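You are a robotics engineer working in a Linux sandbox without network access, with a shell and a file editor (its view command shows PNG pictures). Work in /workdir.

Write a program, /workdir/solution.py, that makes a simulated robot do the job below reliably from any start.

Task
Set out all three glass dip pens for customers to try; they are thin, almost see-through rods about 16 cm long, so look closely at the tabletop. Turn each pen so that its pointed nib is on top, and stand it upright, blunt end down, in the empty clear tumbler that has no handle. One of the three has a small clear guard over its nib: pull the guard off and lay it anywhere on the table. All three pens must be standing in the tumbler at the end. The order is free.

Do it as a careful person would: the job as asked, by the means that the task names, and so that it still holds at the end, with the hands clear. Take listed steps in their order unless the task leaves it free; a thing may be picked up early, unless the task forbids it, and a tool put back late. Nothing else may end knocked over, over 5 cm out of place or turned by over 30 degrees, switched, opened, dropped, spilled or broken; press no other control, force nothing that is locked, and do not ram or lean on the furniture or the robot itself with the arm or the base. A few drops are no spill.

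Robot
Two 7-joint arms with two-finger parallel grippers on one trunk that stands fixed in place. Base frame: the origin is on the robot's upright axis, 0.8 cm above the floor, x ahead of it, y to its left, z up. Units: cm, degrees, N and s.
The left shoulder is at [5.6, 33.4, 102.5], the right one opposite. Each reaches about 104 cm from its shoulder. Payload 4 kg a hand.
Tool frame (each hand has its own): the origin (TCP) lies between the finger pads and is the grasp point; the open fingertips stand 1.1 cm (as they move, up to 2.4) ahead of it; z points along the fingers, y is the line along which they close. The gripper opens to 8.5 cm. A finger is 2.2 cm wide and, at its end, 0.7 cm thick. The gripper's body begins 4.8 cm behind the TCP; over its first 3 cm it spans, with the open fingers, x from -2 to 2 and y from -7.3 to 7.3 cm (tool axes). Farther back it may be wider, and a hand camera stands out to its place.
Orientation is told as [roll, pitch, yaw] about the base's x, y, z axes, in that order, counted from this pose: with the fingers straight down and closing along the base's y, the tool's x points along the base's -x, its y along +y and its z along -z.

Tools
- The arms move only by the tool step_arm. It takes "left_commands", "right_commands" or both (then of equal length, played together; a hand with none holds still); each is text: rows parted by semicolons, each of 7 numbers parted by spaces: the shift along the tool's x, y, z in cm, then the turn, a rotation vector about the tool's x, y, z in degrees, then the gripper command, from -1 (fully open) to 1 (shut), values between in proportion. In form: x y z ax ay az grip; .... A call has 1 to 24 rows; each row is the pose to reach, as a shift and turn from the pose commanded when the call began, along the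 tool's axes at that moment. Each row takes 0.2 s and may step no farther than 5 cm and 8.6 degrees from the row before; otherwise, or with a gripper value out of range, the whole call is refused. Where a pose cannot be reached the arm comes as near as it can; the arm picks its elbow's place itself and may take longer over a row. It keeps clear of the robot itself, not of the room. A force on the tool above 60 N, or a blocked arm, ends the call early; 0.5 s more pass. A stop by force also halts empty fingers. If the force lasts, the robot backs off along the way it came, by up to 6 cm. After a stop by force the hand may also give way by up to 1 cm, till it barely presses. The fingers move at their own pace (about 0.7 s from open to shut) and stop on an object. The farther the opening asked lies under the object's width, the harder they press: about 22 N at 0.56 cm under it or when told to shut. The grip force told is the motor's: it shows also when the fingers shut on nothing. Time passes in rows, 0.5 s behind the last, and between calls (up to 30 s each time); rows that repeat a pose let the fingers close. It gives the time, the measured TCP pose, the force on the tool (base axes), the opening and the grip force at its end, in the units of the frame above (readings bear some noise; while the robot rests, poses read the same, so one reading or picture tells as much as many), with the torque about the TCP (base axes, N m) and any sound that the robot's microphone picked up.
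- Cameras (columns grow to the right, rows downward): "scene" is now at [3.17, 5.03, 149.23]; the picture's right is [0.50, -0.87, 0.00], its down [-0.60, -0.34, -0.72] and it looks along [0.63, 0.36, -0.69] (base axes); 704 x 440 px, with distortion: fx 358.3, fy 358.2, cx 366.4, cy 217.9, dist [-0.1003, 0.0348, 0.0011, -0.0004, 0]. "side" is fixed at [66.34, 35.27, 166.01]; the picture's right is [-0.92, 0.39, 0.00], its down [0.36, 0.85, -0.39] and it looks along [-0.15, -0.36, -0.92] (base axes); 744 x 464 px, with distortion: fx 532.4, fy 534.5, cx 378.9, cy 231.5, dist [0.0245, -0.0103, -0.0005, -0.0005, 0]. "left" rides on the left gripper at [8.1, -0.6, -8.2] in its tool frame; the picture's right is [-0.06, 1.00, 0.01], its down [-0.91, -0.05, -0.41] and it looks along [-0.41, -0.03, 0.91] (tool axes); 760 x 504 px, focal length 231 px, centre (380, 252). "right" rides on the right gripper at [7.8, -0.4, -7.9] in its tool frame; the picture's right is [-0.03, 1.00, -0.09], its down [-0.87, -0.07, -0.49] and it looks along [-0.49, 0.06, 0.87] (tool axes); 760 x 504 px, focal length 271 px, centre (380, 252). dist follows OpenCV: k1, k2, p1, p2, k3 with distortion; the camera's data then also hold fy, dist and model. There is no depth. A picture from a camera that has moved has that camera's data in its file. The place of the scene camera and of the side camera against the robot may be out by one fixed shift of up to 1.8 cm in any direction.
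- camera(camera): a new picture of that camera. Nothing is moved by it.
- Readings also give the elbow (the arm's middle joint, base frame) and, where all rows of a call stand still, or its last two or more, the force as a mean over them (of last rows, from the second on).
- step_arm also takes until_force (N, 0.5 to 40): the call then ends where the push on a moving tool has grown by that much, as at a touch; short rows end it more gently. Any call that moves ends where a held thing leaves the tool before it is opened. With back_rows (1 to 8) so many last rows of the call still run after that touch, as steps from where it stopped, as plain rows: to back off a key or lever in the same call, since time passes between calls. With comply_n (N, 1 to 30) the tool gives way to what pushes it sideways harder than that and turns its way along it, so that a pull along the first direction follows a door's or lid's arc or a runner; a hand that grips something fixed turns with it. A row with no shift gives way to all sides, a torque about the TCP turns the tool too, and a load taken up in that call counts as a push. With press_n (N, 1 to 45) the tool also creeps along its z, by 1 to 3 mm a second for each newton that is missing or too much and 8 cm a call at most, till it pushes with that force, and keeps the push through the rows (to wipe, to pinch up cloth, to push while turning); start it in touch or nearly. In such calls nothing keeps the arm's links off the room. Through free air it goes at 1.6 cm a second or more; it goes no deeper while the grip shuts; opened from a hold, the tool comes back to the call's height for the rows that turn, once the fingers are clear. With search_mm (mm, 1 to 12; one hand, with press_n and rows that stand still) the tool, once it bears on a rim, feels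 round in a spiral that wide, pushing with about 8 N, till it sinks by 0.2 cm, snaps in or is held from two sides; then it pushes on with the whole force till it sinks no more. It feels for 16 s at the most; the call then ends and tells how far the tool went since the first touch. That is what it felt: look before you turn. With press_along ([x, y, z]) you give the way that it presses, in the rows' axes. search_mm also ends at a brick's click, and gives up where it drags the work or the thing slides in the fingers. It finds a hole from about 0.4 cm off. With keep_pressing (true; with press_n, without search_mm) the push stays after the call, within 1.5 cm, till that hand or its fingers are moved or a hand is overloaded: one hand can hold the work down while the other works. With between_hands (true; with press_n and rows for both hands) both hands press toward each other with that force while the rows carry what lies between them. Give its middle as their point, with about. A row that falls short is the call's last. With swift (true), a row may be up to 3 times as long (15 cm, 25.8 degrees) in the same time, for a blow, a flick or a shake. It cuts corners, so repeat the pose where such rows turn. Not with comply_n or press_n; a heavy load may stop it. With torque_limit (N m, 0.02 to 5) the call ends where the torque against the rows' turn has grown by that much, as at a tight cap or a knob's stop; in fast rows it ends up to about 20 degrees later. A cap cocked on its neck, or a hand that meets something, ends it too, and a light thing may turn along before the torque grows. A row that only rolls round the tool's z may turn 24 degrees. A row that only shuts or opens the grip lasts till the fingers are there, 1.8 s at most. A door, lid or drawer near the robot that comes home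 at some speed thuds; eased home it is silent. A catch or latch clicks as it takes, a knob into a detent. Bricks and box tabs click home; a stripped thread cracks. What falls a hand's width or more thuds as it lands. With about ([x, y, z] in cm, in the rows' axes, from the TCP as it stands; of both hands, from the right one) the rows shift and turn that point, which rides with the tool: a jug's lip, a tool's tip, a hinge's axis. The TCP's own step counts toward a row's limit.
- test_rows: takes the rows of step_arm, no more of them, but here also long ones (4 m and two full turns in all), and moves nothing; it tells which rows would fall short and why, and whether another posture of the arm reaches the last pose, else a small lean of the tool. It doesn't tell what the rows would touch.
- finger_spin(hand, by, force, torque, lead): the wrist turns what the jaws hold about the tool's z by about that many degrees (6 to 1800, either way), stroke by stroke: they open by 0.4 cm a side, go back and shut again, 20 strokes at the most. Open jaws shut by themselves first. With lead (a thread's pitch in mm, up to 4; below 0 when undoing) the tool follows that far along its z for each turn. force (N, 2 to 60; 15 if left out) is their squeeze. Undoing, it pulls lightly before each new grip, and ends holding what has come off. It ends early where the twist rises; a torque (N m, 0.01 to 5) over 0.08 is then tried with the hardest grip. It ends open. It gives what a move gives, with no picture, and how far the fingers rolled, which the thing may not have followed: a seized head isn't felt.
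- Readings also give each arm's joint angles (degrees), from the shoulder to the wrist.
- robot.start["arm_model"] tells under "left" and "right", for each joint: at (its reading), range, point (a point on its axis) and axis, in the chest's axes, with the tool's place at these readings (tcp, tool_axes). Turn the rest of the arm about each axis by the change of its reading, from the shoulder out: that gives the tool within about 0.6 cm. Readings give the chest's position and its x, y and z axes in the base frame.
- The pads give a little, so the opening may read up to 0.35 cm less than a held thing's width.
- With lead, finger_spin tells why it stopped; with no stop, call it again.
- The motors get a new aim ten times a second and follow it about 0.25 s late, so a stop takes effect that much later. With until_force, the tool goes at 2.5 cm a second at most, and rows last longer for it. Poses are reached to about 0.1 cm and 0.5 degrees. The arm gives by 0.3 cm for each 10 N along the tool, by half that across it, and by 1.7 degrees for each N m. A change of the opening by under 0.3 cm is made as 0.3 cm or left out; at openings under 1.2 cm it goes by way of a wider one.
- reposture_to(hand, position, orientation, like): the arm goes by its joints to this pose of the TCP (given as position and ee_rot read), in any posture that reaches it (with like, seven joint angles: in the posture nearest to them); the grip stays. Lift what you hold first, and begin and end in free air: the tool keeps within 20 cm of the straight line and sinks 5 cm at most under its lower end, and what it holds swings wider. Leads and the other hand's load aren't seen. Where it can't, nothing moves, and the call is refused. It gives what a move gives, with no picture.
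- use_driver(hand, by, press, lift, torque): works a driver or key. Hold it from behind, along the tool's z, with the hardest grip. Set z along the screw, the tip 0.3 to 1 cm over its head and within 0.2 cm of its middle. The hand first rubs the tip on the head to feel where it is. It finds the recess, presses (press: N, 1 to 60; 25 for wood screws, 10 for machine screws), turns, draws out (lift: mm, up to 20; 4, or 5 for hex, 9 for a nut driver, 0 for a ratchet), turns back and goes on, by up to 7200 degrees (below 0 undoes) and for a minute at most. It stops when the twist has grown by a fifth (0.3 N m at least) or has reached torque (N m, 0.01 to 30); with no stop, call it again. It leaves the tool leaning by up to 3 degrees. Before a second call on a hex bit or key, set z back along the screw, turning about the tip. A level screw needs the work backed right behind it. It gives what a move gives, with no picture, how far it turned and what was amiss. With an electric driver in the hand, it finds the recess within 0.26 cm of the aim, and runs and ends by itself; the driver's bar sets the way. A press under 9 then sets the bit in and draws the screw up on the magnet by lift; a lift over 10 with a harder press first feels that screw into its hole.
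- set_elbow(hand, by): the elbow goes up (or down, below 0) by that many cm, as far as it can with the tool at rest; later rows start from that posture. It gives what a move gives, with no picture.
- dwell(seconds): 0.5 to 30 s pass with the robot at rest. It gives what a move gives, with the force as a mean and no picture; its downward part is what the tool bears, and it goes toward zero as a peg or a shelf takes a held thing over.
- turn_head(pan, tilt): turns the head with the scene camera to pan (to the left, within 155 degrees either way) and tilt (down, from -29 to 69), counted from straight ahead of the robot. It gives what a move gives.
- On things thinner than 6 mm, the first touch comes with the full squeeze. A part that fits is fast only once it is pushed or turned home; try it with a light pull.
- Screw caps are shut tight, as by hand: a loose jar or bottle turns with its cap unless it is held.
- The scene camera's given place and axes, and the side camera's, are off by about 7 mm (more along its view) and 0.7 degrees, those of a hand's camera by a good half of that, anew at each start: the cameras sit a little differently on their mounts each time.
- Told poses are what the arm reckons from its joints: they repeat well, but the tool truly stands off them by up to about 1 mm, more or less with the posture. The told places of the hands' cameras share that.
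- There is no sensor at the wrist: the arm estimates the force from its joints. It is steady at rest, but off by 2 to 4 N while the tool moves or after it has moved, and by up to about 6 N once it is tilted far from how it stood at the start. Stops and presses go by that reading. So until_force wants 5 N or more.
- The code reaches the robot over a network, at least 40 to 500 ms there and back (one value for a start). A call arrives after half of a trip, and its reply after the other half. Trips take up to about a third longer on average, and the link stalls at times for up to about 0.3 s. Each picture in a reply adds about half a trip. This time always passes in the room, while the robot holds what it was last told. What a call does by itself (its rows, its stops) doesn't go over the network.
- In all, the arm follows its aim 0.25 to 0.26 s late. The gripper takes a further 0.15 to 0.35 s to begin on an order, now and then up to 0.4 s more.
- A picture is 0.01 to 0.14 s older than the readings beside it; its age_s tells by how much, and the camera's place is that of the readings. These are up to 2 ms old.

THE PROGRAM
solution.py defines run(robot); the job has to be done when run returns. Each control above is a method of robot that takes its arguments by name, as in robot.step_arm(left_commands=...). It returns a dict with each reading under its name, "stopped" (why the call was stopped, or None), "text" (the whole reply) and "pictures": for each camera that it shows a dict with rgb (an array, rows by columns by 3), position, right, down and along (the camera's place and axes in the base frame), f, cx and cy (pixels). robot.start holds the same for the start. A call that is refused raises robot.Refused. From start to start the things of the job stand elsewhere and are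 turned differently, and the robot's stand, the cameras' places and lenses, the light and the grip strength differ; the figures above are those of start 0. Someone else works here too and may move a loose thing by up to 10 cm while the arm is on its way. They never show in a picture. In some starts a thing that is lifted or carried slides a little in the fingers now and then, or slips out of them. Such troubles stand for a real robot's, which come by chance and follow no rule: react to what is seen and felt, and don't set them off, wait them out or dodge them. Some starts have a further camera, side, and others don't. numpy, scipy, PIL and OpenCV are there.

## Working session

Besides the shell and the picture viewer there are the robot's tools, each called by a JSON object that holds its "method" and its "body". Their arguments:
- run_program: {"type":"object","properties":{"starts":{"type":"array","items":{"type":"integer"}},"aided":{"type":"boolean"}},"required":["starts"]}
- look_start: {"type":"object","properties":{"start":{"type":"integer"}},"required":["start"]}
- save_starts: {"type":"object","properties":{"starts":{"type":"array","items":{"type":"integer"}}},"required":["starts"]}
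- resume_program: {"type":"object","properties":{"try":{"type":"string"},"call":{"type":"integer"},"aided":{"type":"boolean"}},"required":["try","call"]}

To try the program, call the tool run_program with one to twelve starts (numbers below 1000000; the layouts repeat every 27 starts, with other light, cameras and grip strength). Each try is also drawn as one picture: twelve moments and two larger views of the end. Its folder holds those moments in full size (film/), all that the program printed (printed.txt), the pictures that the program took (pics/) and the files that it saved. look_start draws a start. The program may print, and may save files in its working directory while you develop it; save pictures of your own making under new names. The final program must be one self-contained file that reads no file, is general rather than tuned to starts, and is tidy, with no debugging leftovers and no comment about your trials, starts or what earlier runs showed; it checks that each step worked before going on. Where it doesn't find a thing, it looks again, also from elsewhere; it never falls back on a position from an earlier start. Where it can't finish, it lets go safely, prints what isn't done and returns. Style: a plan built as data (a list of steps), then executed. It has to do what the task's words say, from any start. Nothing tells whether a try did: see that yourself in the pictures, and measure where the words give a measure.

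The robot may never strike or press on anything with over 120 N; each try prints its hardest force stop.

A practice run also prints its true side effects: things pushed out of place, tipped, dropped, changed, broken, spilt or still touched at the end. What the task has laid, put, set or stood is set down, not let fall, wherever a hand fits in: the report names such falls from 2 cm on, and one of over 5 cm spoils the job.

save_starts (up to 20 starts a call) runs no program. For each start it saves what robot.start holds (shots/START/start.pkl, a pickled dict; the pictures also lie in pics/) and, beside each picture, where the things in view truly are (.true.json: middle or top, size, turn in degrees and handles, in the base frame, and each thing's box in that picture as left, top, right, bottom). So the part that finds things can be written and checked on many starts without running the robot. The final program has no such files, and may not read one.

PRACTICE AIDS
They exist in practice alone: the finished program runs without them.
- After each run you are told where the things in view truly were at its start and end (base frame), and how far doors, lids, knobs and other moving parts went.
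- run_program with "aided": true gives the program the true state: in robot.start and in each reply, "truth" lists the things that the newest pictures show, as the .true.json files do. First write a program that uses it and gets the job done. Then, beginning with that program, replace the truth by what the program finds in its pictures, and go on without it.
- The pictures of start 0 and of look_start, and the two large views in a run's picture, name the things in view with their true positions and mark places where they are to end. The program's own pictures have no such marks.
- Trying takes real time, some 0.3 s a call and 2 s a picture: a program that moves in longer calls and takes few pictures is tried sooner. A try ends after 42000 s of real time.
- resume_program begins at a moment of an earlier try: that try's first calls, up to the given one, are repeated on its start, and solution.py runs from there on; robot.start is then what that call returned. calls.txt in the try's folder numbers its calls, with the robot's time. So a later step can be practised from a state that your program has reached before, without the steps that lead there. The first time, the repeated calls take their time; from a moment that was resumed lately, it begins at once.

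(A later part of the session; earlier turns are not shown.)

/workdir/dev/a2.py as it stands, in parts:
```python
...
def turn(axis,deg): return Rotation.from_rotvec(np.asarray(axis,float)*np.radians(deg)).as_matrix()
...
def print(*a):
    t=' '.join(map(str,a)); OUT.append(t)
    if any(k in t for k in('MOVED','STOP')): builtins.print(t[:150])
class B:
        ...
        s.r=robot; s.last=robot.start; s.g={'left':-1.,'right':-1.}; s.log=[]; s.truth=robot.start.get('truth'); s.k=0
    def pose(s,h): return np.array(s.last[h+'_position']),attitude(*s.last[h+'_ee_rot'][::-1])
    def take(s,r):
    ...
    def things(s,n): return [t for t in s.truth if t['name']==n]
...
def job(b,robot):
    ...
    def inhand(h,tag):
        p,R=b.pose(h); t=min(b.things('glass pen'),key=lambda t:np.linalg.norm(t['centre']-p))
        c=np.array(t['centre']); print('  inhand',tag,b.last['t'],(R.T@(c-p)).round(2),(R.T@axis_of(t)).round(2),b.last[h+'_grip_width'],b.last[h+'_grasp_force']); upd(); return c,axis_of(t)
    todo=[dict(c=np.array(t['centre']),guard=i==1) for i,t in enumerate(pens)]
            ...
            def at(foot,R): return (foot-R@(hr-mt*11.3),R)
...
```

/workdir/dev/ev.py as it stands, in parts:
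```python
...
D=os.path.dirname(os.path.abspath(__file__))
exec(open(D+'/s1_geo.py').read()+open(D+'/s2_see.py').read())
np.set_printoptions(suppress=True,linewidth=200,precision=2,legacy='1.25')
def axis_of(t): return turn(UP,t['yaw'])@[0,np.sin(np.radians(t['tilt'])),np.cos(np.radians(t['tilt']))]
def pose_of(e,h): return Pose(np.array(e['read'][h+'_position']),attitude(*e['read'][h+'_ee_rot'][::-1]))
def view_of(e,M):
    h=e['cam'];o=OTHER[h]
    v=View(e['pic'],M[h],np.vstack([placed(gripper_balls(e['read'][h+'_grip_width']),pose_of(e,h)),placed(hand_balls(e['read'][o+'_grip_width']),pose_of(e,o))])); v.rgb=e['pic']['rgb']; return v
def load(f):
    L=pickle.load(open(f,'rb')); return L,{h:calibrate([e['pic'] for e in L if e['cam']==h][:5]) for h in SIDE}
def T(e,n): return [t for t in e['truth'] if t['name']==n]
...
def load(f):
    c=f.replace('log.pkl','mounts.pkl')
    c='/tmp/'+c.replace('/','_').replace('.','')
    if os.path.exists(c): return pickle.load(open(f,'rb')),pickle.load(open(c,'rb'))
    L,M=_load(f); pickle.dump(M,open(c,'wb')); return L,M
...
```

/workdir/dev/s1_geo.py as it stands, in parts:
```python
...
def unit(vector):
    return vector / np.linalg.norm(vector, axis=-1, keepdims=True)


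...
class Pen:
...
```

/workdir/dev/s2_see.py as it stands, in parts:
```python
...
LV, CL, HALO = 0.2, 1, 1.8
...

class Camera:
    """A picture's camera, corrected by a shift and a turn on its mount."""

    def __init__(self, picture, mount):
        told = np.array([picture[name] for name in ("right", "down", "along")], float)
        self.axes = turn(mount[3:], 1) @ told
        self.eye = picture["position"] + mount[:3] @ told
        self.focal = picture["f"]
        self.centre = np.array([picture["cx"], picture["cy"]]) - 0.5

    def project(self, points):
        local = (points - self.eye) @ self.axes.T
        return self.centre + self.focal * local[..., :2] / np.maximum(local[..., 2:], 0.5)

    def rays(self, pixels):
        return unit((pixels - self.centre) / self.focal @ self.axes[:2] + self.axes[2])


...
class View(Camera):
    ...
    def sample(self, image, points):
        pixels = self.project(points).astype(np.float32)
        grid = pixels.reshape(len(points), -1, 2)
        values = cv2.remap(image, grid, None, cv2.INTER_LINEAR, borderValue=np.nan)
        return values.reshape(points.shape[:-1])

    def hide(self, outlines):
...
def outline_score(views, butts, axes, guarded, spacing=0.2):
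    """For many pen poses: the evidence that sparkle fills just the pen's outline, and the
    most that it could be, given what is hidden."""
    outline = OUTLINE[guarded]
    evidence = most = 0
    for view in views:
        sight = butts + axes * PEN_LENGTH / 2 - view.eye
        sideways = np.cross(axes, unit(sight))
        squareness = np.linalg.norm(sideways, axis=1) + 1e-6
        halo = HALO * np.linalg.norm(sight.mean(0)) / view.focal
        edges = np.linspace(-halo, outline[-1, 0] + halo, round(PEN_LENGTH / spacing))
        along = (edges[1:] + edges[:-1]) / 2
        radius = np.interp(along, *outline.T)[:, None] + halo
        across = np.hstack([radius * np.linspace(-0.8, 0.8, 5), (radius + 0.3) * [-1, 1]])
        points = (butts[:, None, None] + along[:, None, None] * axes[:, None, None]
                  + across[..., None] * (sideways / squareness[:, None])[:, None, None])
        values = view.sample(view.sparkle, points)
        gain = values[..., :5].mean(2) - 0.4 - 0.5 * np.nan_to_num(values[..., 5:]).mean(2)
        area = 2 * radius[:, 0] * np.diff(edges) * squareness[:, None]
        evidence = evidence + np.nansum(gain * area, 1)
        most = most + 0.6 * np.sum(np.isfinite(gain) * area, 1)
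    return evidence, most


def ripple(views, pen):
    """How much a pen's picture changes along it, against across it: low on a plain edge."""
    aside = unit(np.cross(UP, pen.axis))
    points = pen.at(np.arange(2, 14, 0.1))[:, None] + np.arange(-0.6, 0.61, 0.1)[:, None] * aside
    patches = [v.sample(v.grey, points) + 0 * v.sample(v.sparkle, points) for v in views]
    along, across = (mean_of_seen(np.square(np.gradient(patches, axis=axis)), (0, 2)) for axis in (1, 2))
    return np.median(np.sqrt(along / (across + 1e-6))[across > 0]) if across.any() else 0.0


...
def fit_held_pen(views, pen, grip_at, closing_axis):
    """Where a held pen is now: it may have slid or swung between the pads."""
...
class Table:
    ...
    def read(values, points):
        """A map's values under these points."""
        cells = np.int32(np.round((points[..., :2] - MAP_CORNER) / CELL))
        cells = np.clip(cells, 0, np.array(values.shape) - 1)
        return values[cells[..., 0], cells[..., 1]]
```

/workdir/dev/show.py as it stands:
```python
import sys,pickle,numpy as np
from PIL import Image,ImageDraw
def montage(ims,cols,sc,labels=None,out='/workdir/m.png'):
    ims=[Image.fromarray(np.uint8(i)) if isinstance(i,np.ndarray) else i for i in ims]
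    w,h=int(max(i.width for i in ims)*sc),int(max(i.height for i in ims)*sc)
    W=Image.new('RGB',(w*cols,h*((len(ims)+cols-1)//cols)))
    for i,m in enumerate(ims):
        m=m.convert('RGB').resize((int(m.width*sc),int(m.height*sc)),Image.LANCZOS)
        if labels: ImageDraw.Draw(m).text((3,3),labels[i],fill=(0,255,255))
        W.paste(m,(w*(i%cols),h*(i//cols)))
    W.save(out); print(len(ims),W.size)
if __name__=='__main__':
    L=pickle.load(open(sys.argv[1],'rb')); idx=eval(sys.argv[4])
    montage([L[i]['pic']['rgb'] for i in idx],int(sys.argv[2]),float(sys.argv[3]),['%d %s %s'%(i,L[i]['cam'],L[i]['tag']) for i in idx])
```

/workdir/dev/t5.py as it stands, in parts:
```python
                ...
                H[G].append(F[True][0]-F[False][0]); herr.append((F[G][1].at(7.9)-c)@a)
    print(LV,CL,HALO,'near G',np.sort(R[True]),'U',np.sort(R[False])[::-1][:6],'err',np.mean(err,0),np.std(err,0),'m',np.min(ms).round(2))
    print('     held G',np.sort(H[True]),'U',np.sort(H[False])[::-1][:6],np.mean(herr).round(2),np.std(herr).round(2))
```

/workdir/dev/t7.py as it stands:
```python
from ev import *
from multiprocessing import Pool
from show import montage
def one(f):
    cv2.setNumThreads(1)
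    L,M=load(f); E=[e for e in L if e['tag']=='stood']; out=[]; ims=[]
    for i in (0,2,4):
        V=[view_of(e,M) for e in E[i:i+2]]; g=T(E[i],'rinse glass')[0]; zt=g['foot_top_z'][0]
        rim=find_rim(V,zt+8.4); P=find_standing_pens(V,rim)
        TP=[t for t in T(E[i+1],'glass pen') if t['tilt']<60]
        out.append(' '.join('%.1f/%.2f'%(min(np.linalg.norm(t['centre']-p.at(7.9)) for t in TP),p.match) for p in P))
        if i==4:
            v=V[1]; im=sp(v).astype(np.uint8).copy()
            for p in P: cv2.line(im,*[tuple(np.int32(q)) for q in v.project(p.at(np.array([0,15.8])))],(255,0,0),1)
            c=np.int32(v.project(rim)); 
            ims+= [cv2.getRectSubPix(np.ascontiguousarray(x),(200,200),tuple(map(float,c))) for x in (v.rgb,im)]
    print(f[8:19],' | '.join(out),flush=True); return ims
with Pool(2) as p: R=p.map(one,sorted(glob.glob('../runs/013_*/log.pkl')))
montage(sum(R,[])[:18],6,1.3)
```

View /workdir/m.png

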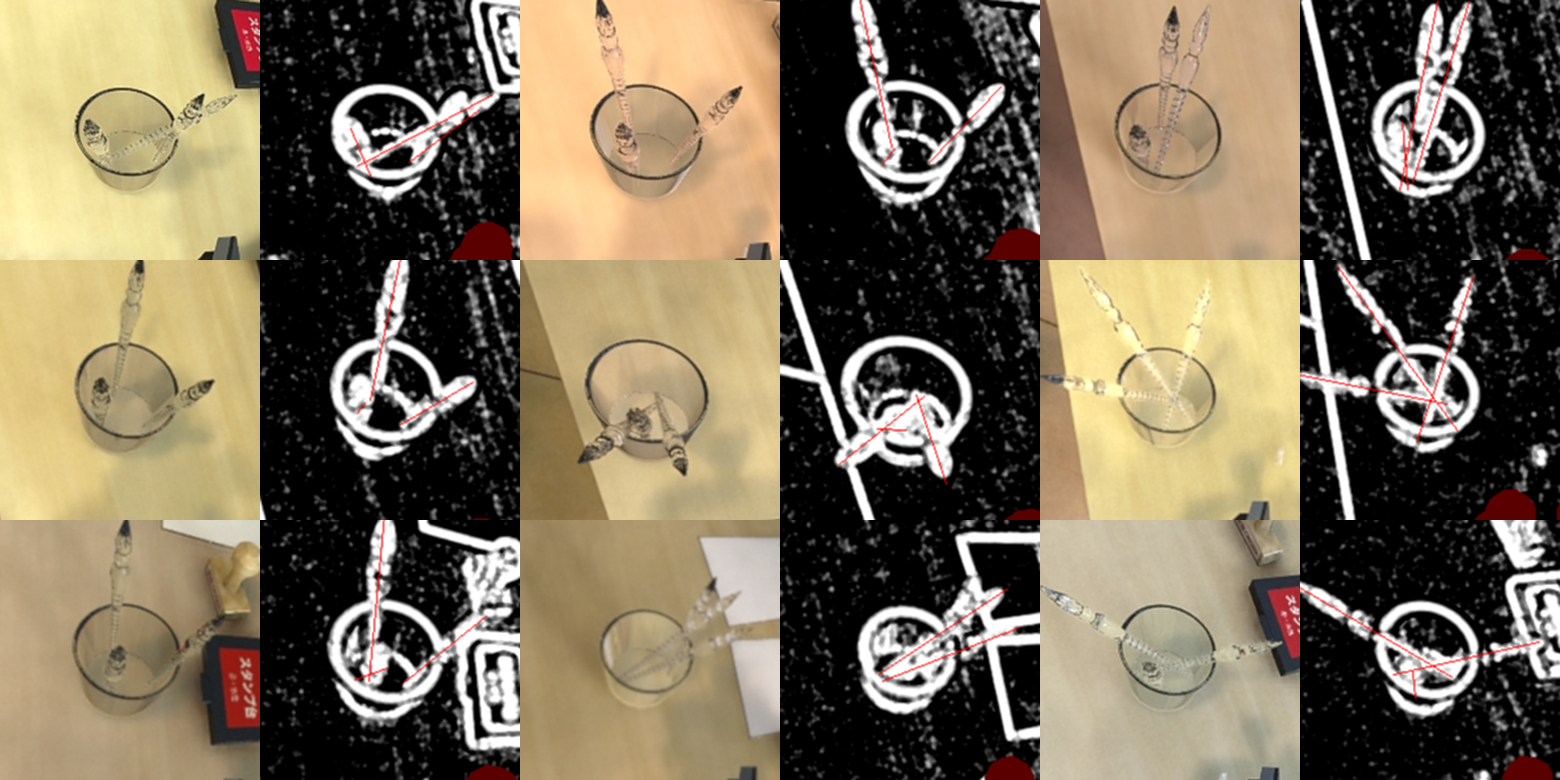

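```bash
cd /workdir/dev && cat > t8.py <<'EOF'
from ev import *
from multiprocessing import Pool
from show import montage
def one(f):
    cv2.setNumThreads(1); rng=np.random.default_rng(1)
    L,M=load(f); out={'pre':[],'given':[]}; ims=[]
    for i,e in enumerate(L):
        if (e['tag']=='pre' and e['cam']=='right') or e['tag']=='given':
            h='left' if e['tag']=='pre' else 'right'; s=6.3 if h=='left' else 11.3
            V=[view_of(x,M) for x in L[i:i+2]]; P=pose_of(e,h); t=min(T(e,'glass pen'),key=lambda t:np.linalg.norm(t['centre']-P.place)); a=axis_of(t); c=np.array(t['centre'])
            G=any(np.linalg.norm(g['centre']-(c+7.3*a))<1 for g in T(e,'nib guard'))
            a2=turn(P.axes[:,1],rng.uniform(-10,10))@a; g=c+(s-7.9)*a; s2=s+rng.uniform(-1.2,1.2)
            ev_,p=fit_held_pen(V,Pen(g-a2*s2,a2,G),s2,P.axes[:,1]); k=15.5 if h=='left' else 0
            d=p.at(k)-(c+(k-7.9)*a); y=P.axes[:,1]; n=np.cross(a,y); n*=np.sign(n[2])
            out[e['tag']].append([d@a,d@y,d@n,p.match])
            if e['tag']=='given' and not ims: ims=[V[0].rgb]
    return out,ims
with Pool(2) as p: R=p.map(one,sorted(glob.glob('../runs/013_*/log.pkl')))
for k in ('pre','given'):
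    A=np.array(sum((r[0][k] for r in R),[])); print(k,len(A),A.mean(0),A.std(0),A.min(0),A.max(0))
montage(sum((r[1] for r in R),[])[:4],2,.6)
EOF
python t8.py; grep -h "guard w" ../runs/013*/out.txt | tr '\n' ' '
```

```text
pre 40 [ 0.23 -0.01 -0.94  0.37] [0.2  0.15 0.5  0.07] [-0.21 -0.29 -2.78  0.25] [ 0.7   0.32 -0.28  0.49]
given 30 [ 0.05  0.03 -1.75  0.53] [0.26 0.14 0.88 0.08] [-0.59 -0.29 -3.58  0.41] [0.56 0.26 0.17 0.71]
4 (912, 604)
  guard w 0.84   guard w 0.84   guard w 0.83   guard w 0.84   guard w 0.84   guard w 0.88   guard w 0.84   guard w 0.84   guard w 0.84   guard w 0.84 
```

View /workdir/m.png

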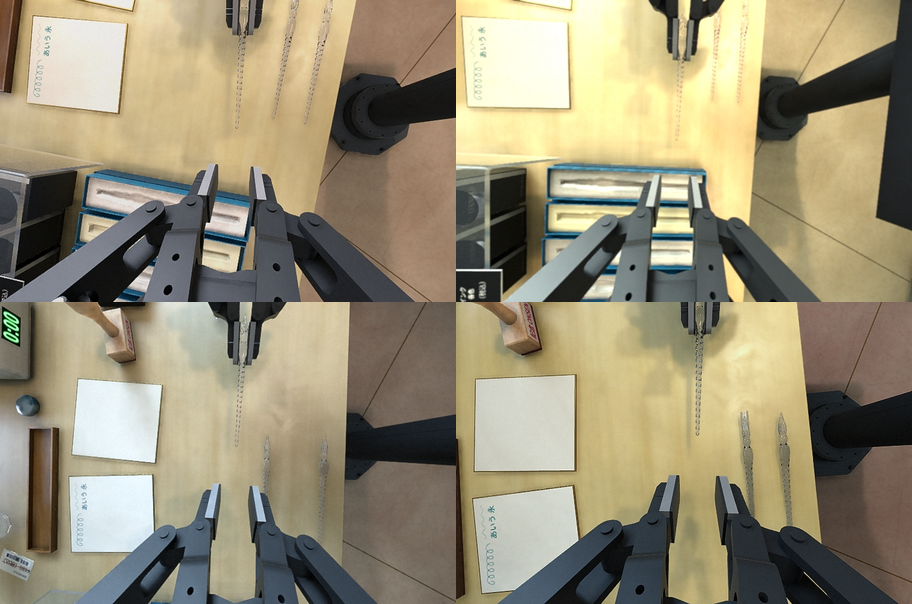

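```bash
cd /workdir/dev && python - <<'EOF'
s=open('s2_see.py').read()
a=s.index("    outline = OUTLINE[guarded]\n    evidence"); b=s.index("def ripple(")
s=s[:a]+'''    outline = OUTLINE[guarded]
    along = np.pad(np.linspace(0, outline[-1, 0], round(PEN_LENGTH / spacing)), 1, "edge")
    radius = np.interp(along, *outline.T)[:, None]
    spine = butts[:, None] + along[:, None] * axes[:, None]
    evidence = most = 0
    for view in views:
        centre = view.project(spine)
        flank = view.project(spine + radius * unit(np.cross(axes, butts - view.eye))[:, None])
        ahead = unit(centre[:, -1:] - centre[:, :1])
        aside = ahead[..., ::-1] * [1, -1]
        width = abs(np.sum((flank - centre) * aside, 2)) + HALO
        centre[:, [0, -1]] += ahead * [[-HALO], [HALO]]
        length = np.linalg.norm(np.diff(centre, axis=1), axis=2)
        centre, width = ((rows[:, 1:] + rows[:, :-1]) / 2 for rows in (centre, width))
        across = width[..., None] * [-0.8, -0.4, 0, 0.4, 0.8, -1, 1] + [0, 0, 0, 0, 0, -3, 3]
        values = read_pixels(view.sparkle, centre[:, :, None] + across[..., None] * aside[:, None])
        gain = values[..., :5].mean(2) - 0.4 - 0.5 * np.nan_to_num(values[..., 5:]).mean(2)
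        area = 2 * width * length * (20 / view.focal) ** 2
        evidence = evidence + np.nansum(gain * area, 1)
        most = most + 0.6 * np.sum(np.isfinite(gain) * area, 1)
    return evidence, most


'''+s[b:]
s=s.replace('''        pixels = self.project(points).astype(np.float32)
        grid = pixels.reshape(len(points), -1, 2)
        values = cv2.remap(image, grid, None, cv2.INTER_LINEAR, borderValue=np.nan)
        return values.reshape(points.shape[:-1])
''','''        return read_pixels(image, self.project(points))
''')
s=s.replace('''class Camera:''','''def read_pixels(image, pixels):
    grid = np.float32(pixels).reshape(len(pixels), -1, 2)
    values = cv2.remap(image, grid, None, cv2.INTER_LINEAR, borderValue=np.nan)
    return values.reshape(pixels.shape[:-1])


class Camera:''')
open('s2_see.py','w').write(s)
EOF
python t8.py; python t7.py; sed -i 's/^for LV,CL,HALO in .*/for LV,CL,HALO in ((.2,1,1.4),(.2,1,1.8),(.2,2,1.8),(.17,1,1.8),(.17,2,2.1)):/; s/011_\*/01[13]_*/' t5.py; sed -i 's/np.sort(R\[True\])/np.sort(R[True])[:6]/; s/np.sort(H\[True\])/np.sort(H[True])[:6]/' t5.py; python t5.py
```

```text
pre 40 [ 0.19 -0.02 -0.03  0.36] [0.18 0.16 0.35 0.07] [-0.1  -0.26 -0.8   0.23] [0.59 0.3  0.55 0.48]
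given 30 [ 0.11  0.05 -0.36  0.51] [0.28 0.16 0.66 0.07] [-0.38 -0.29 -1.74  0.36] [0.88 0.29 1.26 0.62]
4 (912, 604)
013_start1/ 0.3/0.57 | 0.2/0.50 0.8/0.50 | 0.2/0.47 0.3/0.74 0.5/0.59
013_start11 0.2/0.71 | 0.2/0.50 1.1/0.36 | 0.1/0.51 0.4/0.75 1.2/0.63
013_start10 0.2/0.65 | 0.2/0.64 0.4/0.59 | 0.2/0.65 0.2/0.66 0.4/0.59
013_start12 0.4/0.61 | 0.4/0.59 0.4/0.64 | 0.4/0.63 0.5/0.61 0.3/0.67
013_start15 0.2/0.55 | 0.3/0.57 0.2/0.51 | 0.4/0.56 0.5/0.60 0.2/0.55
013_start13 0.3/0.65 | 0.3/0.66 0.3/0.65 | 0.3/0.54 0.3/0.53 0.4/0.78
013_start16 0.2/0.46 | 0.3/0.42 0.5/0.54 | 0.3/0.33 0.4/0.43
013_start14 0.5/0.56 | 0.5/0.52 0.5/0.56 | 0.4/0.47 0.5/0.49 0.5/0.53
013_start8/ 0.3/0.57 | 0.3/0.62 0.4/0.56 | 0.4/0.58 0.1/0.50 0.6/0.54
013_start9/ 0.3/0.58 | 0.4/0.46 0.4/0.65 | 0.3/0.41 0.4/0.68 0.5/0.56
18 (1560, 780)
0.2 1 1.4 near G [0.83 0.97 0.99 1.   1.05 1.1 ] U [ 0.47  0.24 -0.1  -0.18 -0.24 -0.33] err [ 0.08 -0.02] [0.22 0.12] m 0.36
     held G [0.82 0.99 1.1  1.11 1.19 1.19] U [-0.3  -0.38 -0.39 -0.54 -0.65 -0.65] 0.19 0.2
0.2 1 1.8 near G [0.41 0.67 0.68 0.79 0.85 0.86] U [-0.02 -0.11 -0.35 -0.57 -0.61 -0.68] err [ 0.07 -0.02] [0.2  0.13] m 0.33
     held G [0.73 0.81 0.99 1.03 1.07 1.09] U [-0.4  -0.53 -0.55 -0.56 -0.73 -0.73] 0.15 0.19
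0.2 2 1.8 near G [0.83 0.83 0.84 0.91 0.95 0.97] U [ 0.07  0.04 -0.41 -0.48 -0.51 -0.62] err [ 0.07 -0.02] [0.19 0.13] m 0.42
     held G [0.75 0.89 0.94 1.02 1.03 1.08] U [-0.42 -0.44 -0.55 -0.67 -0.68 -0.73] 0.17 0.21
0.17 1 1.8 near G [0.96 0.99 1.05 1.05 1.17 1.19] U [ 0.16  0.03 -0.02 -0.23 -0.31 -0.38] err [ 0.08 -0.02] [0.22 0.13] m 0.4
     held G [0.88 0.95 1.09 1.13 1.13 1.23] U [-0.36 -0.37 -0.43 -0.5  -0.63 -0.71] 0.21 0.2
0.17 2 2.1 near G [0.84 0.85 0.93 1.03 1.04 1.13] U [-0.09 -0.09 -0.25 -0.46 -0.54 -0.57] err [ 0.07 -0.02] [0.2  0.13] m 0.45
     held G [0.88 0.97 1.04 1.04 1.17 1.25] U [-0.32 -0.48 -0.6  -0.63 -0.64 -0.7 ] 0.18 0.2
```

```bash
cd /workdir/dev && cp s1_geo.py old_s1.py && cp s2_see.py old_s2.py && cat > s1_geo.py <<'EOF'
"""Stand three glass dip pens, nib up, in the tumbler, and take the nib guard off.

The left hand picks a pen up and holds it out. The right hand pulls the guard off, if
there is one, and lays it down; then it takes the pen by its bulb and stands it in the
tumbler. All things are found with the hand cameras. Units: cm, degrees, N.
"""
from copy import copy
from dataclasses import dataclass, replace
from itertools import combinations, product

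import cv2
import numpy as np
from numpy.linalg import norm
from scipy import ndimage, optimize
from scipy.spatial.distance import cdist
from scipy.spatial.transform import Rotation

AHEAD, LEFT, UP = np.eye(3)

# The robot.
SIDE = {"left": 1, "right": -1}
OTHER = {"left": "right", "right": "left"}
FINGERS_DOWN = np.diag([-1.0, 1.0, -1.0])
SHOULDER = {hand: np.array([6.0, 33.0 * side, 102.5]) for hand, side in SIDE.items()}
UPPER_ARM, FOREARM, WRIST_TO_TCP = 42.1, 31.4, 31.0
REACH = UPPER_ARM + FOREARM - 1.3
EYE = np.array([8.0, 0.0, -8.0])
PAD_TIP, PAD_HALF_WIDTH = 2.4, 1.1
FULL_OPENING, OPEN, SHUT = 8.5, 2.5, 0.0

# The things. Places on a pen are counted from its blunt end, the butt; an outline
# gives the radius at such places.
PEN_COUNT = 3
PEN_LENGTH, BULB, GUARD_START, GUARD_END = 15.8, 11.3, 14.2, 16.4
SHAFT = [(0, 0.17), (9, 0.42), (11.1, 0.55), (12.2, 0.4), (13.7, 0.45)]
OUTLINE = {"pen": np.array(SHAFT + [(14.5, 0.35), (PEN_LENGTH, 0.0)]),
           "guarded pen": np.array(SHAFT + [(GUARD_END, 0.42)]),
           "guard": np.array([(GUARD_START, 0.43), (GUARD_END, 0.43)])}
LYING_BUTT_HEIGHT, LYING_SLOPE = 0.17, 0.033
RIM_RADIUS, RIM_HEIGHT, TUMBLER_DEPTH = 3.35, 8.4, 7.2


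# ---------------------------------------------------------------- geometry

def unit(vector):
    return vector / (norm(vector, axis=-1, keepdims=True) + 1e-12)


def turn(rotation_vector):
    return Rotation.from_rotvec(rotation_vector, degrees=True).as_matrix()


def angle_between(first, second):
    return np.degrees(np.arccos(np.clip(unit(first) @ unit(second), -1, 1)))


def heading(degrees):
    """The level unit vector (or vectors) at this bearing."""
    angle = np.radians(degrees)
    return np.stack([np.cos(angle), np.sin(angle), 0 * angle], -1)


def bearing(vector):
    return np.degrees(np.arctan2(vector[1], vector[0]))


def circle(radius, step):
    return radius * heading(np.arange(0, 360, step))


def attitude(yaw, tilt=0.0, roll=0.0):
    """Tool axes; with tilt above 0 the fingers point toward the camera's side."""
    return Rotation.from_euler("xyz", [roll, tilt, yaw], degrees=True).as_matrix() @ FINGERS_DOWN


def frame(axis, back):
    """Axes with x along a rod and z as near to `back` as can be."""
    side = unit(np.cross(back, axis))
    return np.column_stack([axis, side, np.cross(axis, side)])


@dataclass(eq=False)
class Pose:
    place: np.ndarray
    axes: np.ndarray

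    @classmethod
    def putting(cls, tool_point, place, axes):
        """The pose with these axes that puts a point of the tool at a place."""
        return cls(place - axes @ tool_point, axes)

    def carry(self, points):
        return self.place + points @ self.axes.T

    def inverse(self):
        return Pose(-self.place @ self.axes, self.axes.T)

    def shifted(self, shift):
        return Pose(self.place + shift, self.axes)


@dataclass(eq=False)
class Rod:
    """A pen, a guarded pen or the guard alone, and how well pictures bear it out."""
    butt: np.ndarray
    axis: np.ndarray
    kind: str = "pen"
    evidence: float = 0.0
    match: float = 0.0

    def at(self, along):
        return self.butt + np.multiply.outer(along, self.axis)

    def along(self, point):
        return (point - self.butt) @ self.axis

    def middle(self):
        return self.at(OUTLINE[self.kind][[0, -1], 0].mean())

    def carried(self, pose):
        return replace(self, butt=pose.carry(self.butt), axis=pose.axes @ self.axis)

    def balls(self):
        outline = OUTLINE[self.kind]
        along = np.linspace(outline[0, 0], outline[-1, 0], 28)
        return np.column_stack([self.at(along), np.interp(along, *outline.T).clip(0.25)])


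def lying_pen(middle, yaw, table_height):
    axis = unit(heading(yaw) + UP * LYING_SLOPE)
    butt = middle[:2] - axis[:2] * PEN_LENGTH / 2
    return Rod(np.append(butt, table_height + LYING_BUTT_HEIGHT), axis)


def holding(load, rod, back):
    """The pose that brings a load (in the tool frame) to `rod`, the hand toward `back`."""
    axes = frame(rod.axis, back) @ frame(load.axis, -UP).T
    return Pose.putting(load.butt, rod.butt, axes)


def gripper_balls(opening):
    """Balls (x, y, z, radius) in the tool frame that cover the fingers and their links."""
    h = opening / 2
    quarter = [(0.55, h + 0.35, 1.8, 0.75), (0.55, h + 0.5, 0.5, 0.85), (0, h + 0.8, -1.0, 1.4),
               (0.9, h + 1.0, -2.8, 1.3), (0, h + 2.4, -3.0, 1.6), (0, 0.8 * h + 3.4, -4.6, 1.7),
               (0, 0.5 * h + 4.4, -6.4, 1.7), (0, 5.0, -8.3, 1.7), (0, 0.5 * h + 1.3, -5.2, 2.2),
               (0, 2.0, -8.0, 2.8)]
    return np.array(sorted({(x * i, y * j, z, r) for x, y, z, r in quarter
                            for i in (-1, 1) for j in (-1, 1)}))


def hand_balls(opening):
    """The gripper with its camera and the wrist."""
    cameras = [(8.3, 0, -9.2, 2.9), (5, 0, -10, 2.0), (5, 2.5, -16.5, 3.0), (5, -2.5, -16.5, 3.0)]
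    wrist = [(0, 0, -z, 4.6) for z in (12.5, 16, 20, 24)] + [(0, 0, -30, 6.5)]
    return np.vstack([gripper_balls(opening), cameras, wrist])


def placed(balls, pose):
    return np.column_stack([pose.carry(balls[:, :3]), balls[:, 3]])


def bottom(balls):
    return np.min(balls[:, 2] - balls[:, 3])


def gaps(balls, others):
    """Each ball's gap to the nearest of the others."""
    distances = cdist(balls[:, :3], others[:, :3]) - others[:, 3]
    return distances.min(1, initial=np.inf) - balls[:, 3]


def balls_of(rods):
    return np.vstack([np.empty((0, 4))] + [rod.balls() for rod in rods])


def climb(score, start, steps):
    """Pattern search for a maximum; score rates many rows of parameters at once."""
    best = np.array(start, float)
    moves = np.array(list(product((0, -1, 1), repeat=len(best)))) * np.array(steps)
    for scale in (1, 0.5, 0.25, 0.125):
        for _ in range(15):
            choice = np.argmax(score(best + moves * scale))
            best = best + moves[choice] * scale
            if choice == 0:
                break
    return best


EOF
cat > s2_see.py <<'EOF'
# ---------------------------------------------------------------- seeing

CELL = 0.2
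MAP_CORNER = np.array([42.0, -62.0])
MAP = np.stack(np.mgrid[:300, :600], -1) * CELL + MAP_CORNER
HALO = 2.1  # pixels by which sparkle spreads beyond a thing's outline
GOOD_RIM, GOOD_PEN = 0.3, 0.2


def blur(image, sigma):
    return cv2.GaussianBlur(image, (0, 0), sigma)


def disc(radius):
    return cv2.getStructuringElement(cv2.MORPH_ELLIPSE, (2 * radius + 1,) * 2)


def mean_of_seen(values, axis=0, least=1):
    """The mean without the hidden (NaN) values; fewer than `least` seen ones count less."""
    return np.nansum(values, axis) / np.maximum(np.isfinite(values).sum(axis), least)


def read_pixels(image, pixels):
    grid = np.float32(pixels).reshape(len(pixels), -1, 2)
    values = cv2.remap(image, grid, None, cv2.INTER_LINEAR, borderValue=np.nan)
    return values.reshape(pixels.shape[:-1])


def read_map(values, points):
    """A map's values under these points."""
    cells = np.int32(np.round((points[..., :2] - MAP_CORNER) / CELL))
    cells = np.clip(cells, 0, np.array(values.shape) - 1)
    return values[cells[..., 0], cells[..., 1]]


def map_points(height, stride=1):
    cells = MAP[::stride, ::stride]
    return np.dstack([cells, np.full(cells.shape[:2], height)])


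def map_distance(points):
    return cdist(MAP.reshape(-1, 2), points[:, :2]).min(1).reshape(MAP.shape[:2])


class Camera:
    """A picture's camera, corrected by a shift and a turn on its mount."""

    def __init__(self, picture, mount):
        told = np.array([picture[name] for name in ("right", "down", "along")], float)
        self.axes = turn(mount[3:]) @ told
        self.eye = picture["position"] + mount[:3] @ told
        self.focal = picture["f"]
        self.centre = np.array([picture["cx"], picture["cy"]]) - 0.5

    def project(self, points):
        local = (points - self.eye) @ self.axes.T
        return self.centre + self.focal * local[..., :2] / np.maximum(local[..., 2:], 0.5)

    def rays(self, pixels):
        return unit((pixels - self.centre) / self.focal @ self.axes[:2] + self.axes[2])


def ray_misses(first, second, first_pixels, second_pixels):
    """By how many pixels the rays through matched points miss each other."""
    base = second.eye - first.eye
    rays = second.rays(second_pixels)
    normal, other_normal = np.cross(base, first.rays(first_pixels)), np.cross(base, rays)
    spread = np.sqrt(np.sum(normal ** 2 + other_normal ** 2, 1)) + 1e-9
    return first.focal * np.sum(normal * rays, 1) / spread


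def calibrate(pictures):
    """The correction of a hand camera's mount that makes its pictures agree."""
    mount = np.zeros(6)
    sift = cv2.SIFT_create(1500, contrastThreshold=0.02, enable_precise_upscale=True)
    features = [sift.detectAndCompute(np.uint8(np.mean(p["rgb"], 2)), None) for p in pictures]
    usable = [i for i, (points, _) in enumerate(features) if len(points) > 10]
    pairs = []
    for i, j in combinations(usable, 2):
        rivals = cv2.BFMatcher().knnMatch(features[i][1], features[j][1], k=2)
        matches = [best for best, second in rivals if best.distance < 0.75 * second.distance]
        here = np.reshape([features[i][0][m.queryIdx].pt for m in matches], (-1, 2))
        there = np.reshape([features[j][0][m.trainIdx].pt for m in matches], (-1, 2))
        miss = ray_misses(Camera(pictures[i], mount), Camera(pictures[j], mount), here, there)
        keep = (abs(miss) < 12) & (norm(here - there, axis=1) > 8)
        pairs.append((i, j, here[keep], there[keep]))

    def misses(trial):
        cameras = [Camera(picture, trial) for picture in pictures]
        return np.concatenate([ray_misses(cameras[i], cameras[j], here, there)
                               for i, j, here, there in pairs] + [0.7 * trial])

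    for tolerance in (3, 1, 0.4):
        mount = optimize.least_squares(misses, mount, loss="cauchy", f_scale=tolerance).x
    return mount


class View(Camera):
    """A picture as two maps from 0 to 1, with NaN where something is in the way.

    `sparkle` is fine detail above the picture's grain, which glass has and the table
    has not; `lines` marks thin dark lines such as the tumbler's rim.
    """

    def __init__(self, picture, mount):
        super().__init__(picture, mount)
        rgb = np.asarray(picture["rgb"], np.float32)
        self.grey = blur(rgb.mean(2), 0.7)
        energy = np.sqrt(blur((self.grey - blur(rgb.mean(2), 1.5)) ** 2, 1.2)) + 1e-3
        unclipped = rgb.max(2) <= max(249, np.percentile(rgb.max(2), 30))
        grain = max(float(np.percentile(energy[unclipped], 30)), 0.33)
        level = np.maximum(1.3 * grain, 0.17 * cv2.dilate(energy, disc(4)))
        sparkle = np.clip(np.log(energy / level) / 1.1, 0, 1)
        self.sparkle = cv2.morphologyEx(sparkle, cv2.MORPH_CLOSE, disc(2))
        dark = cv2.morphologyEx(np.log(self.grey + 20), cv2.MORPH_BLACKHAT, disc(5))
        self.lines = np.clip((dark - 0.03) / 0.2, 0, 1)

    def sample(self, image, points):
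        return read_pixels(image, self.project(points))

    def without(self, bodies):
        """This view with some convex bodies, each a set of points, blanked out."""
        mask = np.zeros(self.grey.shape, np.uint8)
        for points in bodies:
            cv2.fillConvexPoly(mask, cv2.convexHull(np.int32(self.project(points).round())), 1)
        view = copy(self)
        view.sparkle = np.where(mask, np.float32("nan"), self.sparkle)
        view.lines = np.where(mask, np.float32("nan"), self.lines)
        return view

    def without_balls(self, balls, margin=0.25):
        ahead = balls[(balls[:, :3] - self.eye) @ self.axes[2] > 0.8 * balls[:, 3]]
        sphere = np.vstack([circle(np.cos(a), 30) + UP * np.sin(a)
                            for a in np.linspace(-1.3, 1.3, 7)])
        return self.without(ball[:3] + sphere * (ball[3] + margin) for ball in ahead)

    def without_tumbler(self, rim, standing):
        ring = rim + circle(RIM_RADIUS + 0.6, 15)
        view = self.without([np.vstack([ring, ring - UP * RIM_HEIGHT])])
        return view.without_balls(balls_of(standing), 0.6)


def find_table_height(views):
    """The height of the level plane on which the views' detail coincides best."""
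    crisp = [v.sparkle - blur(np.nan_to_num(v.sparkle), 8) for v in views]

    def agreement(height):
        layers = np.nan_to_num([v.sample(c, map_points(height, 3)) for v, c in zip(views, crisp)])
        return np.sum(layers.sum(0) ** 2 - (layers ** 2).sum(0))

    rough = max(np.arange(72, 88, 0.8), key=agreement)
    return max(rough + np.arange(-0.7, 0.8, 0.1), key=agreement) - 0.1


def find_rim(views, height):
    """The middle of the tumbler's rim, a thin dark ring at this height, or None."""
    around = circle(1, 5)

    def match(rings):
        radii = rings[:, 2, None, None, None] + np.array([0, -0.55, 0.55])[:, None, None]
        points = (rings * [1, 1, 0] + UP * height)[:, None, None] + radii * around
        values = np.concatenate([view.sample(view.lines, points) for view in views], -1)
        return mean_of_seen(values[:, 0] - values[:, 1:].mean(1), 1, least=0.7 * len(around))

    layers = [view.sample(view.lines, map_points(height)) for view in views]
    off_ring = np.hypot(*np.mgrid[-24:25, -24:25]) * CELL - RIM_RADIUS
    narrow, wide = (np.exp(-0.5 * (off_ring / sigma) ** 2) for sigma in (0.15, 0.45))
    scores = cv2.filter2D(mean_of_seen(layers, least=len(views) / 3), -1,
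                          narrow / narrow.sum() - wide / wide.sum())
    scores[scores < ndimage.maximum_filter(scores, 9)] = -np.inf
    places = MAP.reshape(-1, 2)[np.argsort(-scores, axis=None)[:3]]
    rings = np.array([climb(match, [*place, RIM_RADIUS], [0.15, 0.15, 0.05]) for place in places])
    matches = match(rings) * (abs(rings[:, 2] / RIM_RADIUS - 1) < 0.12)
    return np.append(rings[np.argmax(matches), :2], height) if matches.max() > GOOD_RIM else None


def outline_score(views, butts, axes, kind, spacing=0.2):
    """For many poses of a rod: the evidence that sparkle fills just its outline, and the
    most that this could be, given what is hidden."""
    outline = OUTLINE[kind]
    along = np.pad(np.linspace(0, outline[-1, 0], round(PEN_LENGTH / spacing)), 1, "edge")
    radius = np.interp(along, *outline.T)[:, None]
    spine = butts[:, None] + along[:, None] * axes[:, None]
    evidence = most = 0
    for view in views:
        centre = view.project(spine)
        flank = view.project(spine + radius * unit(np.cross(axes, butts - view.eye))[:, None])
        ahead = unit(centre[:, -1:] - centre[:, :1])
        aside = ahead[..., ::-1] * [1, -1]
        width = abs(np.sum((flank - centre) * aside, 2)) + HALO
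        centre[:, [0, -1]] += ahead * [[-HALO], [HALO]]
        length = norm(np.diff(centre, axis=1), axis=2)
        centre, width = ((rows[:, 1:] + rows[:, :-1]) / 2 for rows in (centre, width))
        across = width[..., None] * [-0.8, -0.4, 0, 0.4, 0.8, -1, 1] + [0, 0, 0, 0, 0, -3, 3]
        values = read_pixels(view.sparkle, centre[:, :, None] + across[..., None] * aside[:, None])
        gain = values[..., :5].mean(2) - 0.4 - 0.5 * np.nan_to_num(values[..., 5:]).mean(2)
        area = 2 * width * length * (20 / view.focal) ** 2
        evidence = evidence + np.nansum(gain * area, 1)
        most = most + 0.6 * np.sum(np.isfinite(gain) * area, 1)
    return evidence, most


def fit_rod(views, rod, freedoms, starts=None, stiffness=0.0):
    """The rod moved onto its picture. Each freedom is a pair of shifts, of butt and tip.

    The result's match runs from -0.7 (bare table) to 1.
    """
    freedoms = np.array(freedoms)

    def poses(rows):
        butts = rod.butt + rows @ freedoms[:, 0]
        return butts, unit(rod.at(PEN_LENGTH) + rows @ freedoms[:, 1] - butts)

    def score(rows):
        return outline_score(views, *poses(rows), rod.kind)[0] - np.sum(stiffness * rows ** 2, 1)

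    starts = np.zeros((1, len(freedoms))) if starts is None else np.array(list(starts), float)
    butts, axes = poses(climb(score, starts[np.argmax(score(starts))], 0.24)[None])
    (evidence,), (most,) = outline_score(views, butts, axes, rod.kind)
    return Rod(butts[0], axes[0], rod.kind, evidence, evidence / max(most, 1.5))


def best_fit(rods):
    return max(rods, key=lambda rod: rod.evidence)


def fit_lying_pen(views, middle, yaw, table_height):
    """The pen that lies about there: either way round, with or without the guard."""
    ahead, aside = heading(yaw), heading(yaw + 90)
    freedoms = [(ahead, ahead), (aside, 0 * aside), (0 * aside, aside)]
    starts = list(product(np.arange(-2, 2.1, 0.5), (-0.4, 0, 0.4), (-0.4, 0, 0.4)))
    guesses = [replace(lying_pen(middle, yaw + way, table_height), kind=kind)
               for way in (0, 180) for kind in ("pen", "guarded pen")]
    return best_fit(fit_rod(views, guess, freedoms, starts) for guess in guesses)


def fit_held_pen(views, pen, pose):
    """Where a pen held by a hand at this pose is now: it may have slid or swung."""
    grip, closing = pen.along(pose.carry(UP * PAD_TIP / 2)), pose.axes[:, 1]
    normal = unit(np.cross(pen.axis, closing))
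    swing = np.array([[-grip], [PEN_LENGTH - grip]]) / 10
    freedoms = [(pen.axis, pen.axis), swing * normal, (normal, normal), swing * closing]
    starts = product(np.arange(-3, 3.1, 0.5), np.arange(-9, 9.1, 0.3), [0], [0])
    return fit_rod(views, pen, freedoms, starts, np.array([0.1, 0.05, 4.0, 1.0]))


def find_standing_pens(views, rim, most):
    """The pens that have their butt in the tumbler and lean on its rim."""
    ring = np.pad(rim + circle(RIM_RADIUS, 4), [(0, 0), (0, 1)])
    views = [view.without_balls(ring, 0.45) for view in views]
    feet = np.vstack([circle(2.7, 15), circle(1.8, 24), circle(0.8, 60)])
    rests = circle(RIM_RADIUS - 0.65, 5)
    butts = np.repeat(rim + feet - UP * TUMBLER_DEPTH, len(rests), 0)
    axes = unit(np.tile(rim + rests, (len(feet), 1)) - butts)
    freedoms = [pair for way in (AHEAD, LEFT) for pair in ((way, 0 * way), (0 * way, way))]
    pens = []
    while len(pens) < most:
        best = np.argmax(outline_score(views, butts, axes, "pen", spacing=0.6)[0])
        pen = fit_rod(views, Rod(butts[best], axes[best]), freedoms)
        if pen.match < GOOD_PEN:
            break
        pens.append(pen)
        views = [view.without_balls(pen.balls()) for view in views]
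    return pens


def ripple(views, pen):
    """How much a lying pen's picture changes along it, against across it. The twisted
    shaft gives much, a plain straight edge little."""
    aside = unit(np.cross(UP, pen.axis))
    points = pen.at(np.arange(2, 14, 0.1))[:, None] + np.arange(-0.6, 0.61, 0.1)[:, None] * aside
    patches = [v.sample(v.grey, points) + 0 * v.sample(v.sparkle, points) for v in views]
    along, across = (mean_of_seen(np.gradient(patches, axis=axis) ** 2, (0, 2)) for axis in (1, 2))
    return np.median(np.sqrt(along[across > 0] / across[across > 0])) if across.any() else 0.0


class Table:
    """Maps of the table top, in cm, and the pens that lie on it, the likeliest first.

    `inward` is the distance behind the front edge, `room` that to the nearest thing or
    edge, pens and tumbler aside, and `off_clutter` that to the nearest larger thing.
    """

    def __init__(self, views, height, rim):
        layers = np.array([view.sample(view.sparkle, map_points(height + 0.3)) for view in views])
        sparkle = np.float32(mean_of_seen(layers))
        self.inward = self.distance_from_edge(sparkle)
        known = np.isfinite(layers).any(0) | (map_distance(rim[None]) < 12)
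        patches, _ = ndimage.label(known & (self.inward > 0) & (blur(sparkle, 1) < 0.4))
        bare = patches == 1 + np.argmax(np.bincount(patches.ravel(), minlength=2)[1:])
        self.pens = self.find_pens(views, height, sparkle, bare)
        if self.pens:
            bare |= (map_distance(balls_of(self.pens)) < 1.6) & (self.inward > 0)
        self.room = ndimage.distance_transform_edt(ndimage.binary_closing(bare, disc(2))) * CELL
        heaps, _ = ndimage.label(~bare & (self.inward > 1.5))
        clutter = (heaps > 0) & (np.bincount(heaps.ravel())[heaps] * CELL ** 2 > 40)
        self.off_clutter = CELL * (ndimage.distance_transform_edt(~clutter)
                                   - ndimage.distance_transform_edt(clutter))

    @staticmethod
    def distance_from_edge(sparkle):
        """The front edge is the longest line with bare top behind it."""
        lines = []
        for yaw in np.arange(-20, 20.1, 0.5):
            bins = np.int32(MAP @ heading(yaw)[:2] / CELL).ravel()
            profile = np.bincount(bins, sparkle.ravel()) / np.maximum(np.bincount(bins), 400)
            drop = profile[:-8] - profile[8:]
            lines.append((drop.max(), yaw, (np.argmax(drop) + 0.5) * CELL))
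        _, yaw, offset = max(lines)
        return MAP @ heading(yaw)[:2] - offset

    @staticmethod
    def find_pens(views, height, sparkle, bare):
        """Pen-long streaks of sparkle on the bare top that have a pen's shape and ripple."""
        offsets = np.stack(np.mgrid[-42:43, -42:43], -1) * CELL
        yaws = np.arange(0, 180, 3)
        streaks = []
        for yaw in yaws:
            along, across = offsets @ heading(yaw)[:2], offsets @ heading(yaw + 90)[:2]
            core, flanks = (np.exp(-0.5 * ((abs(across) - aside) / 0.2) ** 2)
                            * (abs(along) < PEN_LENGTH / 2) for aside in (0, 1.3))
            streaks.append(cv2.filter2D(sparkle, -1, core / core.sum() - flanks / flanks.sum()))
        strength = np.max(streaks, 0) * ndimage.binary_dilation(bare, disc(7))
        direction = yaws[np.argmax(streaks, 0)]
        found = []
        for _ in range(2 * PEN_COUNT):
            cell = np.unravel_index(np.argmax(strength), strength.shape)
            pen = fit_lying_pen(views, MAP[cell], direction[cell], height)
            likeness = strength[cell] + min(ripple(views, pen), 0.35) + min(pen.match, 0.3)
            strength[map_distance(np.vstack([pen.balls()[:, :2], MAP[cell]])) < 1.0] = 0
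            if likeness > 1.1 and pen.match > GOOD_PEN:
                found.append((likeness, pen))
                views = [view.without_balls(pen.balls()) for view in views]
        return [pen for _, pen in sorted(found, key=lambda entry: -entry[0])]


EOF
cat > ev.py <<'EOF'
import pickle,glob,time,sys,os
D=os.path.dirname(os.path.abspath(__file__))
exec(''.join(open(f).read() for f in sorted(glob.glob(D+'/s[0-9]_*.py'))))
np.set_printoptions(suppress=True,linewidth=200,precision=2,legacy='1.25')
def axis_of(t): return turn(UP*t['yaw'])@[0,np.sin(np.radians(t['tilt'])),np.cos(np.radians(t['tilt']))]
def pose_of(e,h): return Pose(np.array(e['read'][h+'_position']),attitude(*e['read'][h+'_ee_rot'][::-1]))
def view_of(e,M):
    h=e['cam'];o=OTHER[h]
    v=View(e['pic'],M[h]).without_balls(np.vstack([placed(gripper_balls(e['read'][h+'_grip_width']),pose_of(e,h)),placed(hand_balls(e['read'][o+'_grip_width']),pose_of(e,o))])); v.rgb=e['pic']['rgb']; return v
def load(f):
    L=pickle.load(open(f,'rb')); c='/tmp/'+f.replace('log.pkl','mounts.pkl').replace('/','_').replace('.','')
    if not os.path.exists(c): pickle.dump({h:calibrate([e['pic'] for e in L if e['cam']==h][:5]) for h in SIDE},open(c,'wb'))
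    return L,pickle.load(open(c,'rb'))
def T(e,n): return [t for t in e['truth'] if t['name']==n]
def sp(v):
    s=v.sparkle; im=np.dstack([np.nan_to_num(s)*255]*3); im[np.isnan(s)]=[90,0,0]; return np.ascontiguousarray(im.astype(np.uint8))
EOF
cat > t3.py <<'EOF'
import ev
from ev import *
from multiprocessing import Pool
from show import montage
src=open('s2_see.py').read(); src=src[src.index('class Table'):].replace("            if likeness >","            INFO.append((likeness,pen.match))\n            if likeness >"); ev.INFO=[]; exec(src,ev.__dict__)
def one(f):
    cv2.setNumThreads(1); ev.INFO.clear()
    L,M=load(f); E=[e for e in L if e['tag']=='survey']; V=[view_of(e,M) for e in E]
    g=[t for e in E for t in T(e,'rinse glass')][0]; zt=g['foot_top_z'][0]
    t0=time.time(); z=find_table_height(V); rim=find_rim(V,z+8.4); t1=time.time(); tb=ev.Table([v.without_tumbler(rim,[]) for v in V],z,rim)
    TP=[t for e in E for t in T(e,'glass pen')]
    def d(p):
        c=p.at(7.9); t=min(TP,key=lambda t:np.linalg.norm(t['centre']-c)); e=c-t['centre']
        return ('%s%s'%(e[:2],'' if axis_of(t)@p.axis>0 else 'FLIP') if np.linalg.norm(e)<2 else 'X')+p.kind[0]
    print(f[8:19],'dz %.1f'%(z-zt),rim[:2]-g['centre'][:2],' '.join(d(p) for p in sorted(tb.pens,key=lambda p:p.butt[0])),' '.join('%.2f/%.1f'%i for i in ev.INFO),'%.0f'%(time.time()-t0),flush=True)
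    pickle.dump((z,rim,tb.__dict__),open('/tmp/tb_%s.pkl'%f.split('start')[1].split('/')[0],'wb'))
    return np.dstack([np.clip(tb.room*25,0,255),(tb.off_clutter<0)*150,(tb.inward<0)*200])[::-1,::-1]
with Pool(2) as p: montage(p.map(one,sorted(glob.glob('../runs/01[13]_*/log.pkl'))),4,.6)
EOF
python t3.py
```

```text
011_start2/ dz -0.1 [-0.08  0.  ] Xg Xg Xg [-0.03 -0.12]p [-0.06 -0.34]g [-0.01 -0.25]p 1.52/0.7 1.27/0.5 1.48/0.7 1.22/0.6 1.46/0.7 1.23/0.5 4
011_start4/ dz 0.3 [-0.06  0.21] Xg Xg Xg Xg [0.04 0.23]g [-0.03  0.99]g 1.28/0.6 1.26/0.6 1.22/0.5 1.38/0.7 1.17/0.5 1.38/0.7 4
011_start5/ dz -0.1 [0.   0.01] Xg Xg Xg Xg Xg Xp 1.24/0.6 1.22/0.6 1.18/0.7 1.21/0.5 1.41/0.6 1.18/0.6 5
011_start3/ dz -0.0 [-0.19  0.1 ] Xg Xp Xg Xg Xp Xg 1.24/0.7 1.15/0.5 1.15/0.6 1.16/0.7 1.14/0.5 1.14/0.7 5
011_start6/ dz -0.1 [-0.07 -0.07] Xg Xg [-0.02 -0.05]p Xg Xg [ 0.05 -0.12]p 1.23/0.6 1.52/0.7 1.20/0.5 1.18/0.8 1.47/0.7 1.19/0.5 4
013_start1/ dz -0.0 [ 0.12 -0.29] Xg Xg Xg [ 0.13 -0.08]p [ 0.04 -0.12]p Xg 1.22/0.6 1.32/0.3 1.18/0.6 1.44/0.6 1.44/0.6 1.19/0.5 4
011_start7/ dz -0.0 [-0.08  0.16] Xg Xg Xg [-0.07  0.15]p [-0.09  0.1 ]g [-0.04  0.24]p 1.26/0.6 1.24/0.5 1.50/0.8 1.50/0.7 1.24/0.4 1.47/0.7 4
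013_start10 dz -0.0 [ 0.14 -0.2 ] Xg Xg Xg Xg Xg Xg 1.32/0.8 1.26/0.6 1.45/0.8 1.19/0.6 1.16/0.6 1.16/0.7 6
013_start11 dz -0.1 [-0.02 -0.2 ] Xg Xg Xg Xg Xg Xg 1.30/0.6 1.29/0.6 1.20/0.7 1.20/0.5 1.15/0.6 1.16/0.5 6
013_start13 dz 0.1 [ 0.06 -0.07] Xg Xp Xg Xg Xg Xg 1.30/0.7 1.23/0.5 1.23/0.5 1.25/0.5 1.21/0.4 1.19/0.4 6
013_start12 dz -0.0 [0.08 0.01] Xg Xg Xg [0.03 0.04]p [0.   0.16]g [-0.    0.04]p 1.50/0.8 1.48/0.7 1.47/0.7 1.18/0.5 1.17/0.4 1.19/0.4 5
013_start14 dz -0.1 [ 0.18 -0.06] Xg Xg Xg [ 0.22 -0.27]p [ 0.12 -0.3 ]g [ 0.07 -0.37]p 1.45/0.7 1.45/0.6 1.19/0.5 1.44/0.6 1.15/0.6 1.20/0.6 4
013_start15 dz 0.2 [ 0.01 -0.08] Xp Xg Xg Xp Xg Xg 1.24/0.6 1.21/0.6 1.23/0.7 1.18/0.5 1.24/0.5 1.45/0.5 5
013_start8/ dz -0.0 [-0.01  0.16] Xg Xg Xg Xp Xg Xg 1.31/0.7 1.26/0.7 1.23/0.6 1.21/0.5 1.21/0.6 1.20/0.5 6
013_start16 dz -0.0 [0.03 0.02] Xg Xg Xg Xp Xg Xg 1.30/0.8 1.26/0.7 1.25/0.7 1.26/0.6 1.29/0.6 1.25/0.7 5
013_start9/ dz -0.1 [-0.03  0.29] Xg Xp Xg Xg Xg Xg 1.30/0.7 1.28/0.7 1.27/0.5 1.27/0.6 1.21/0.5 1.20/0.4 6
16 (1440, 720)
```

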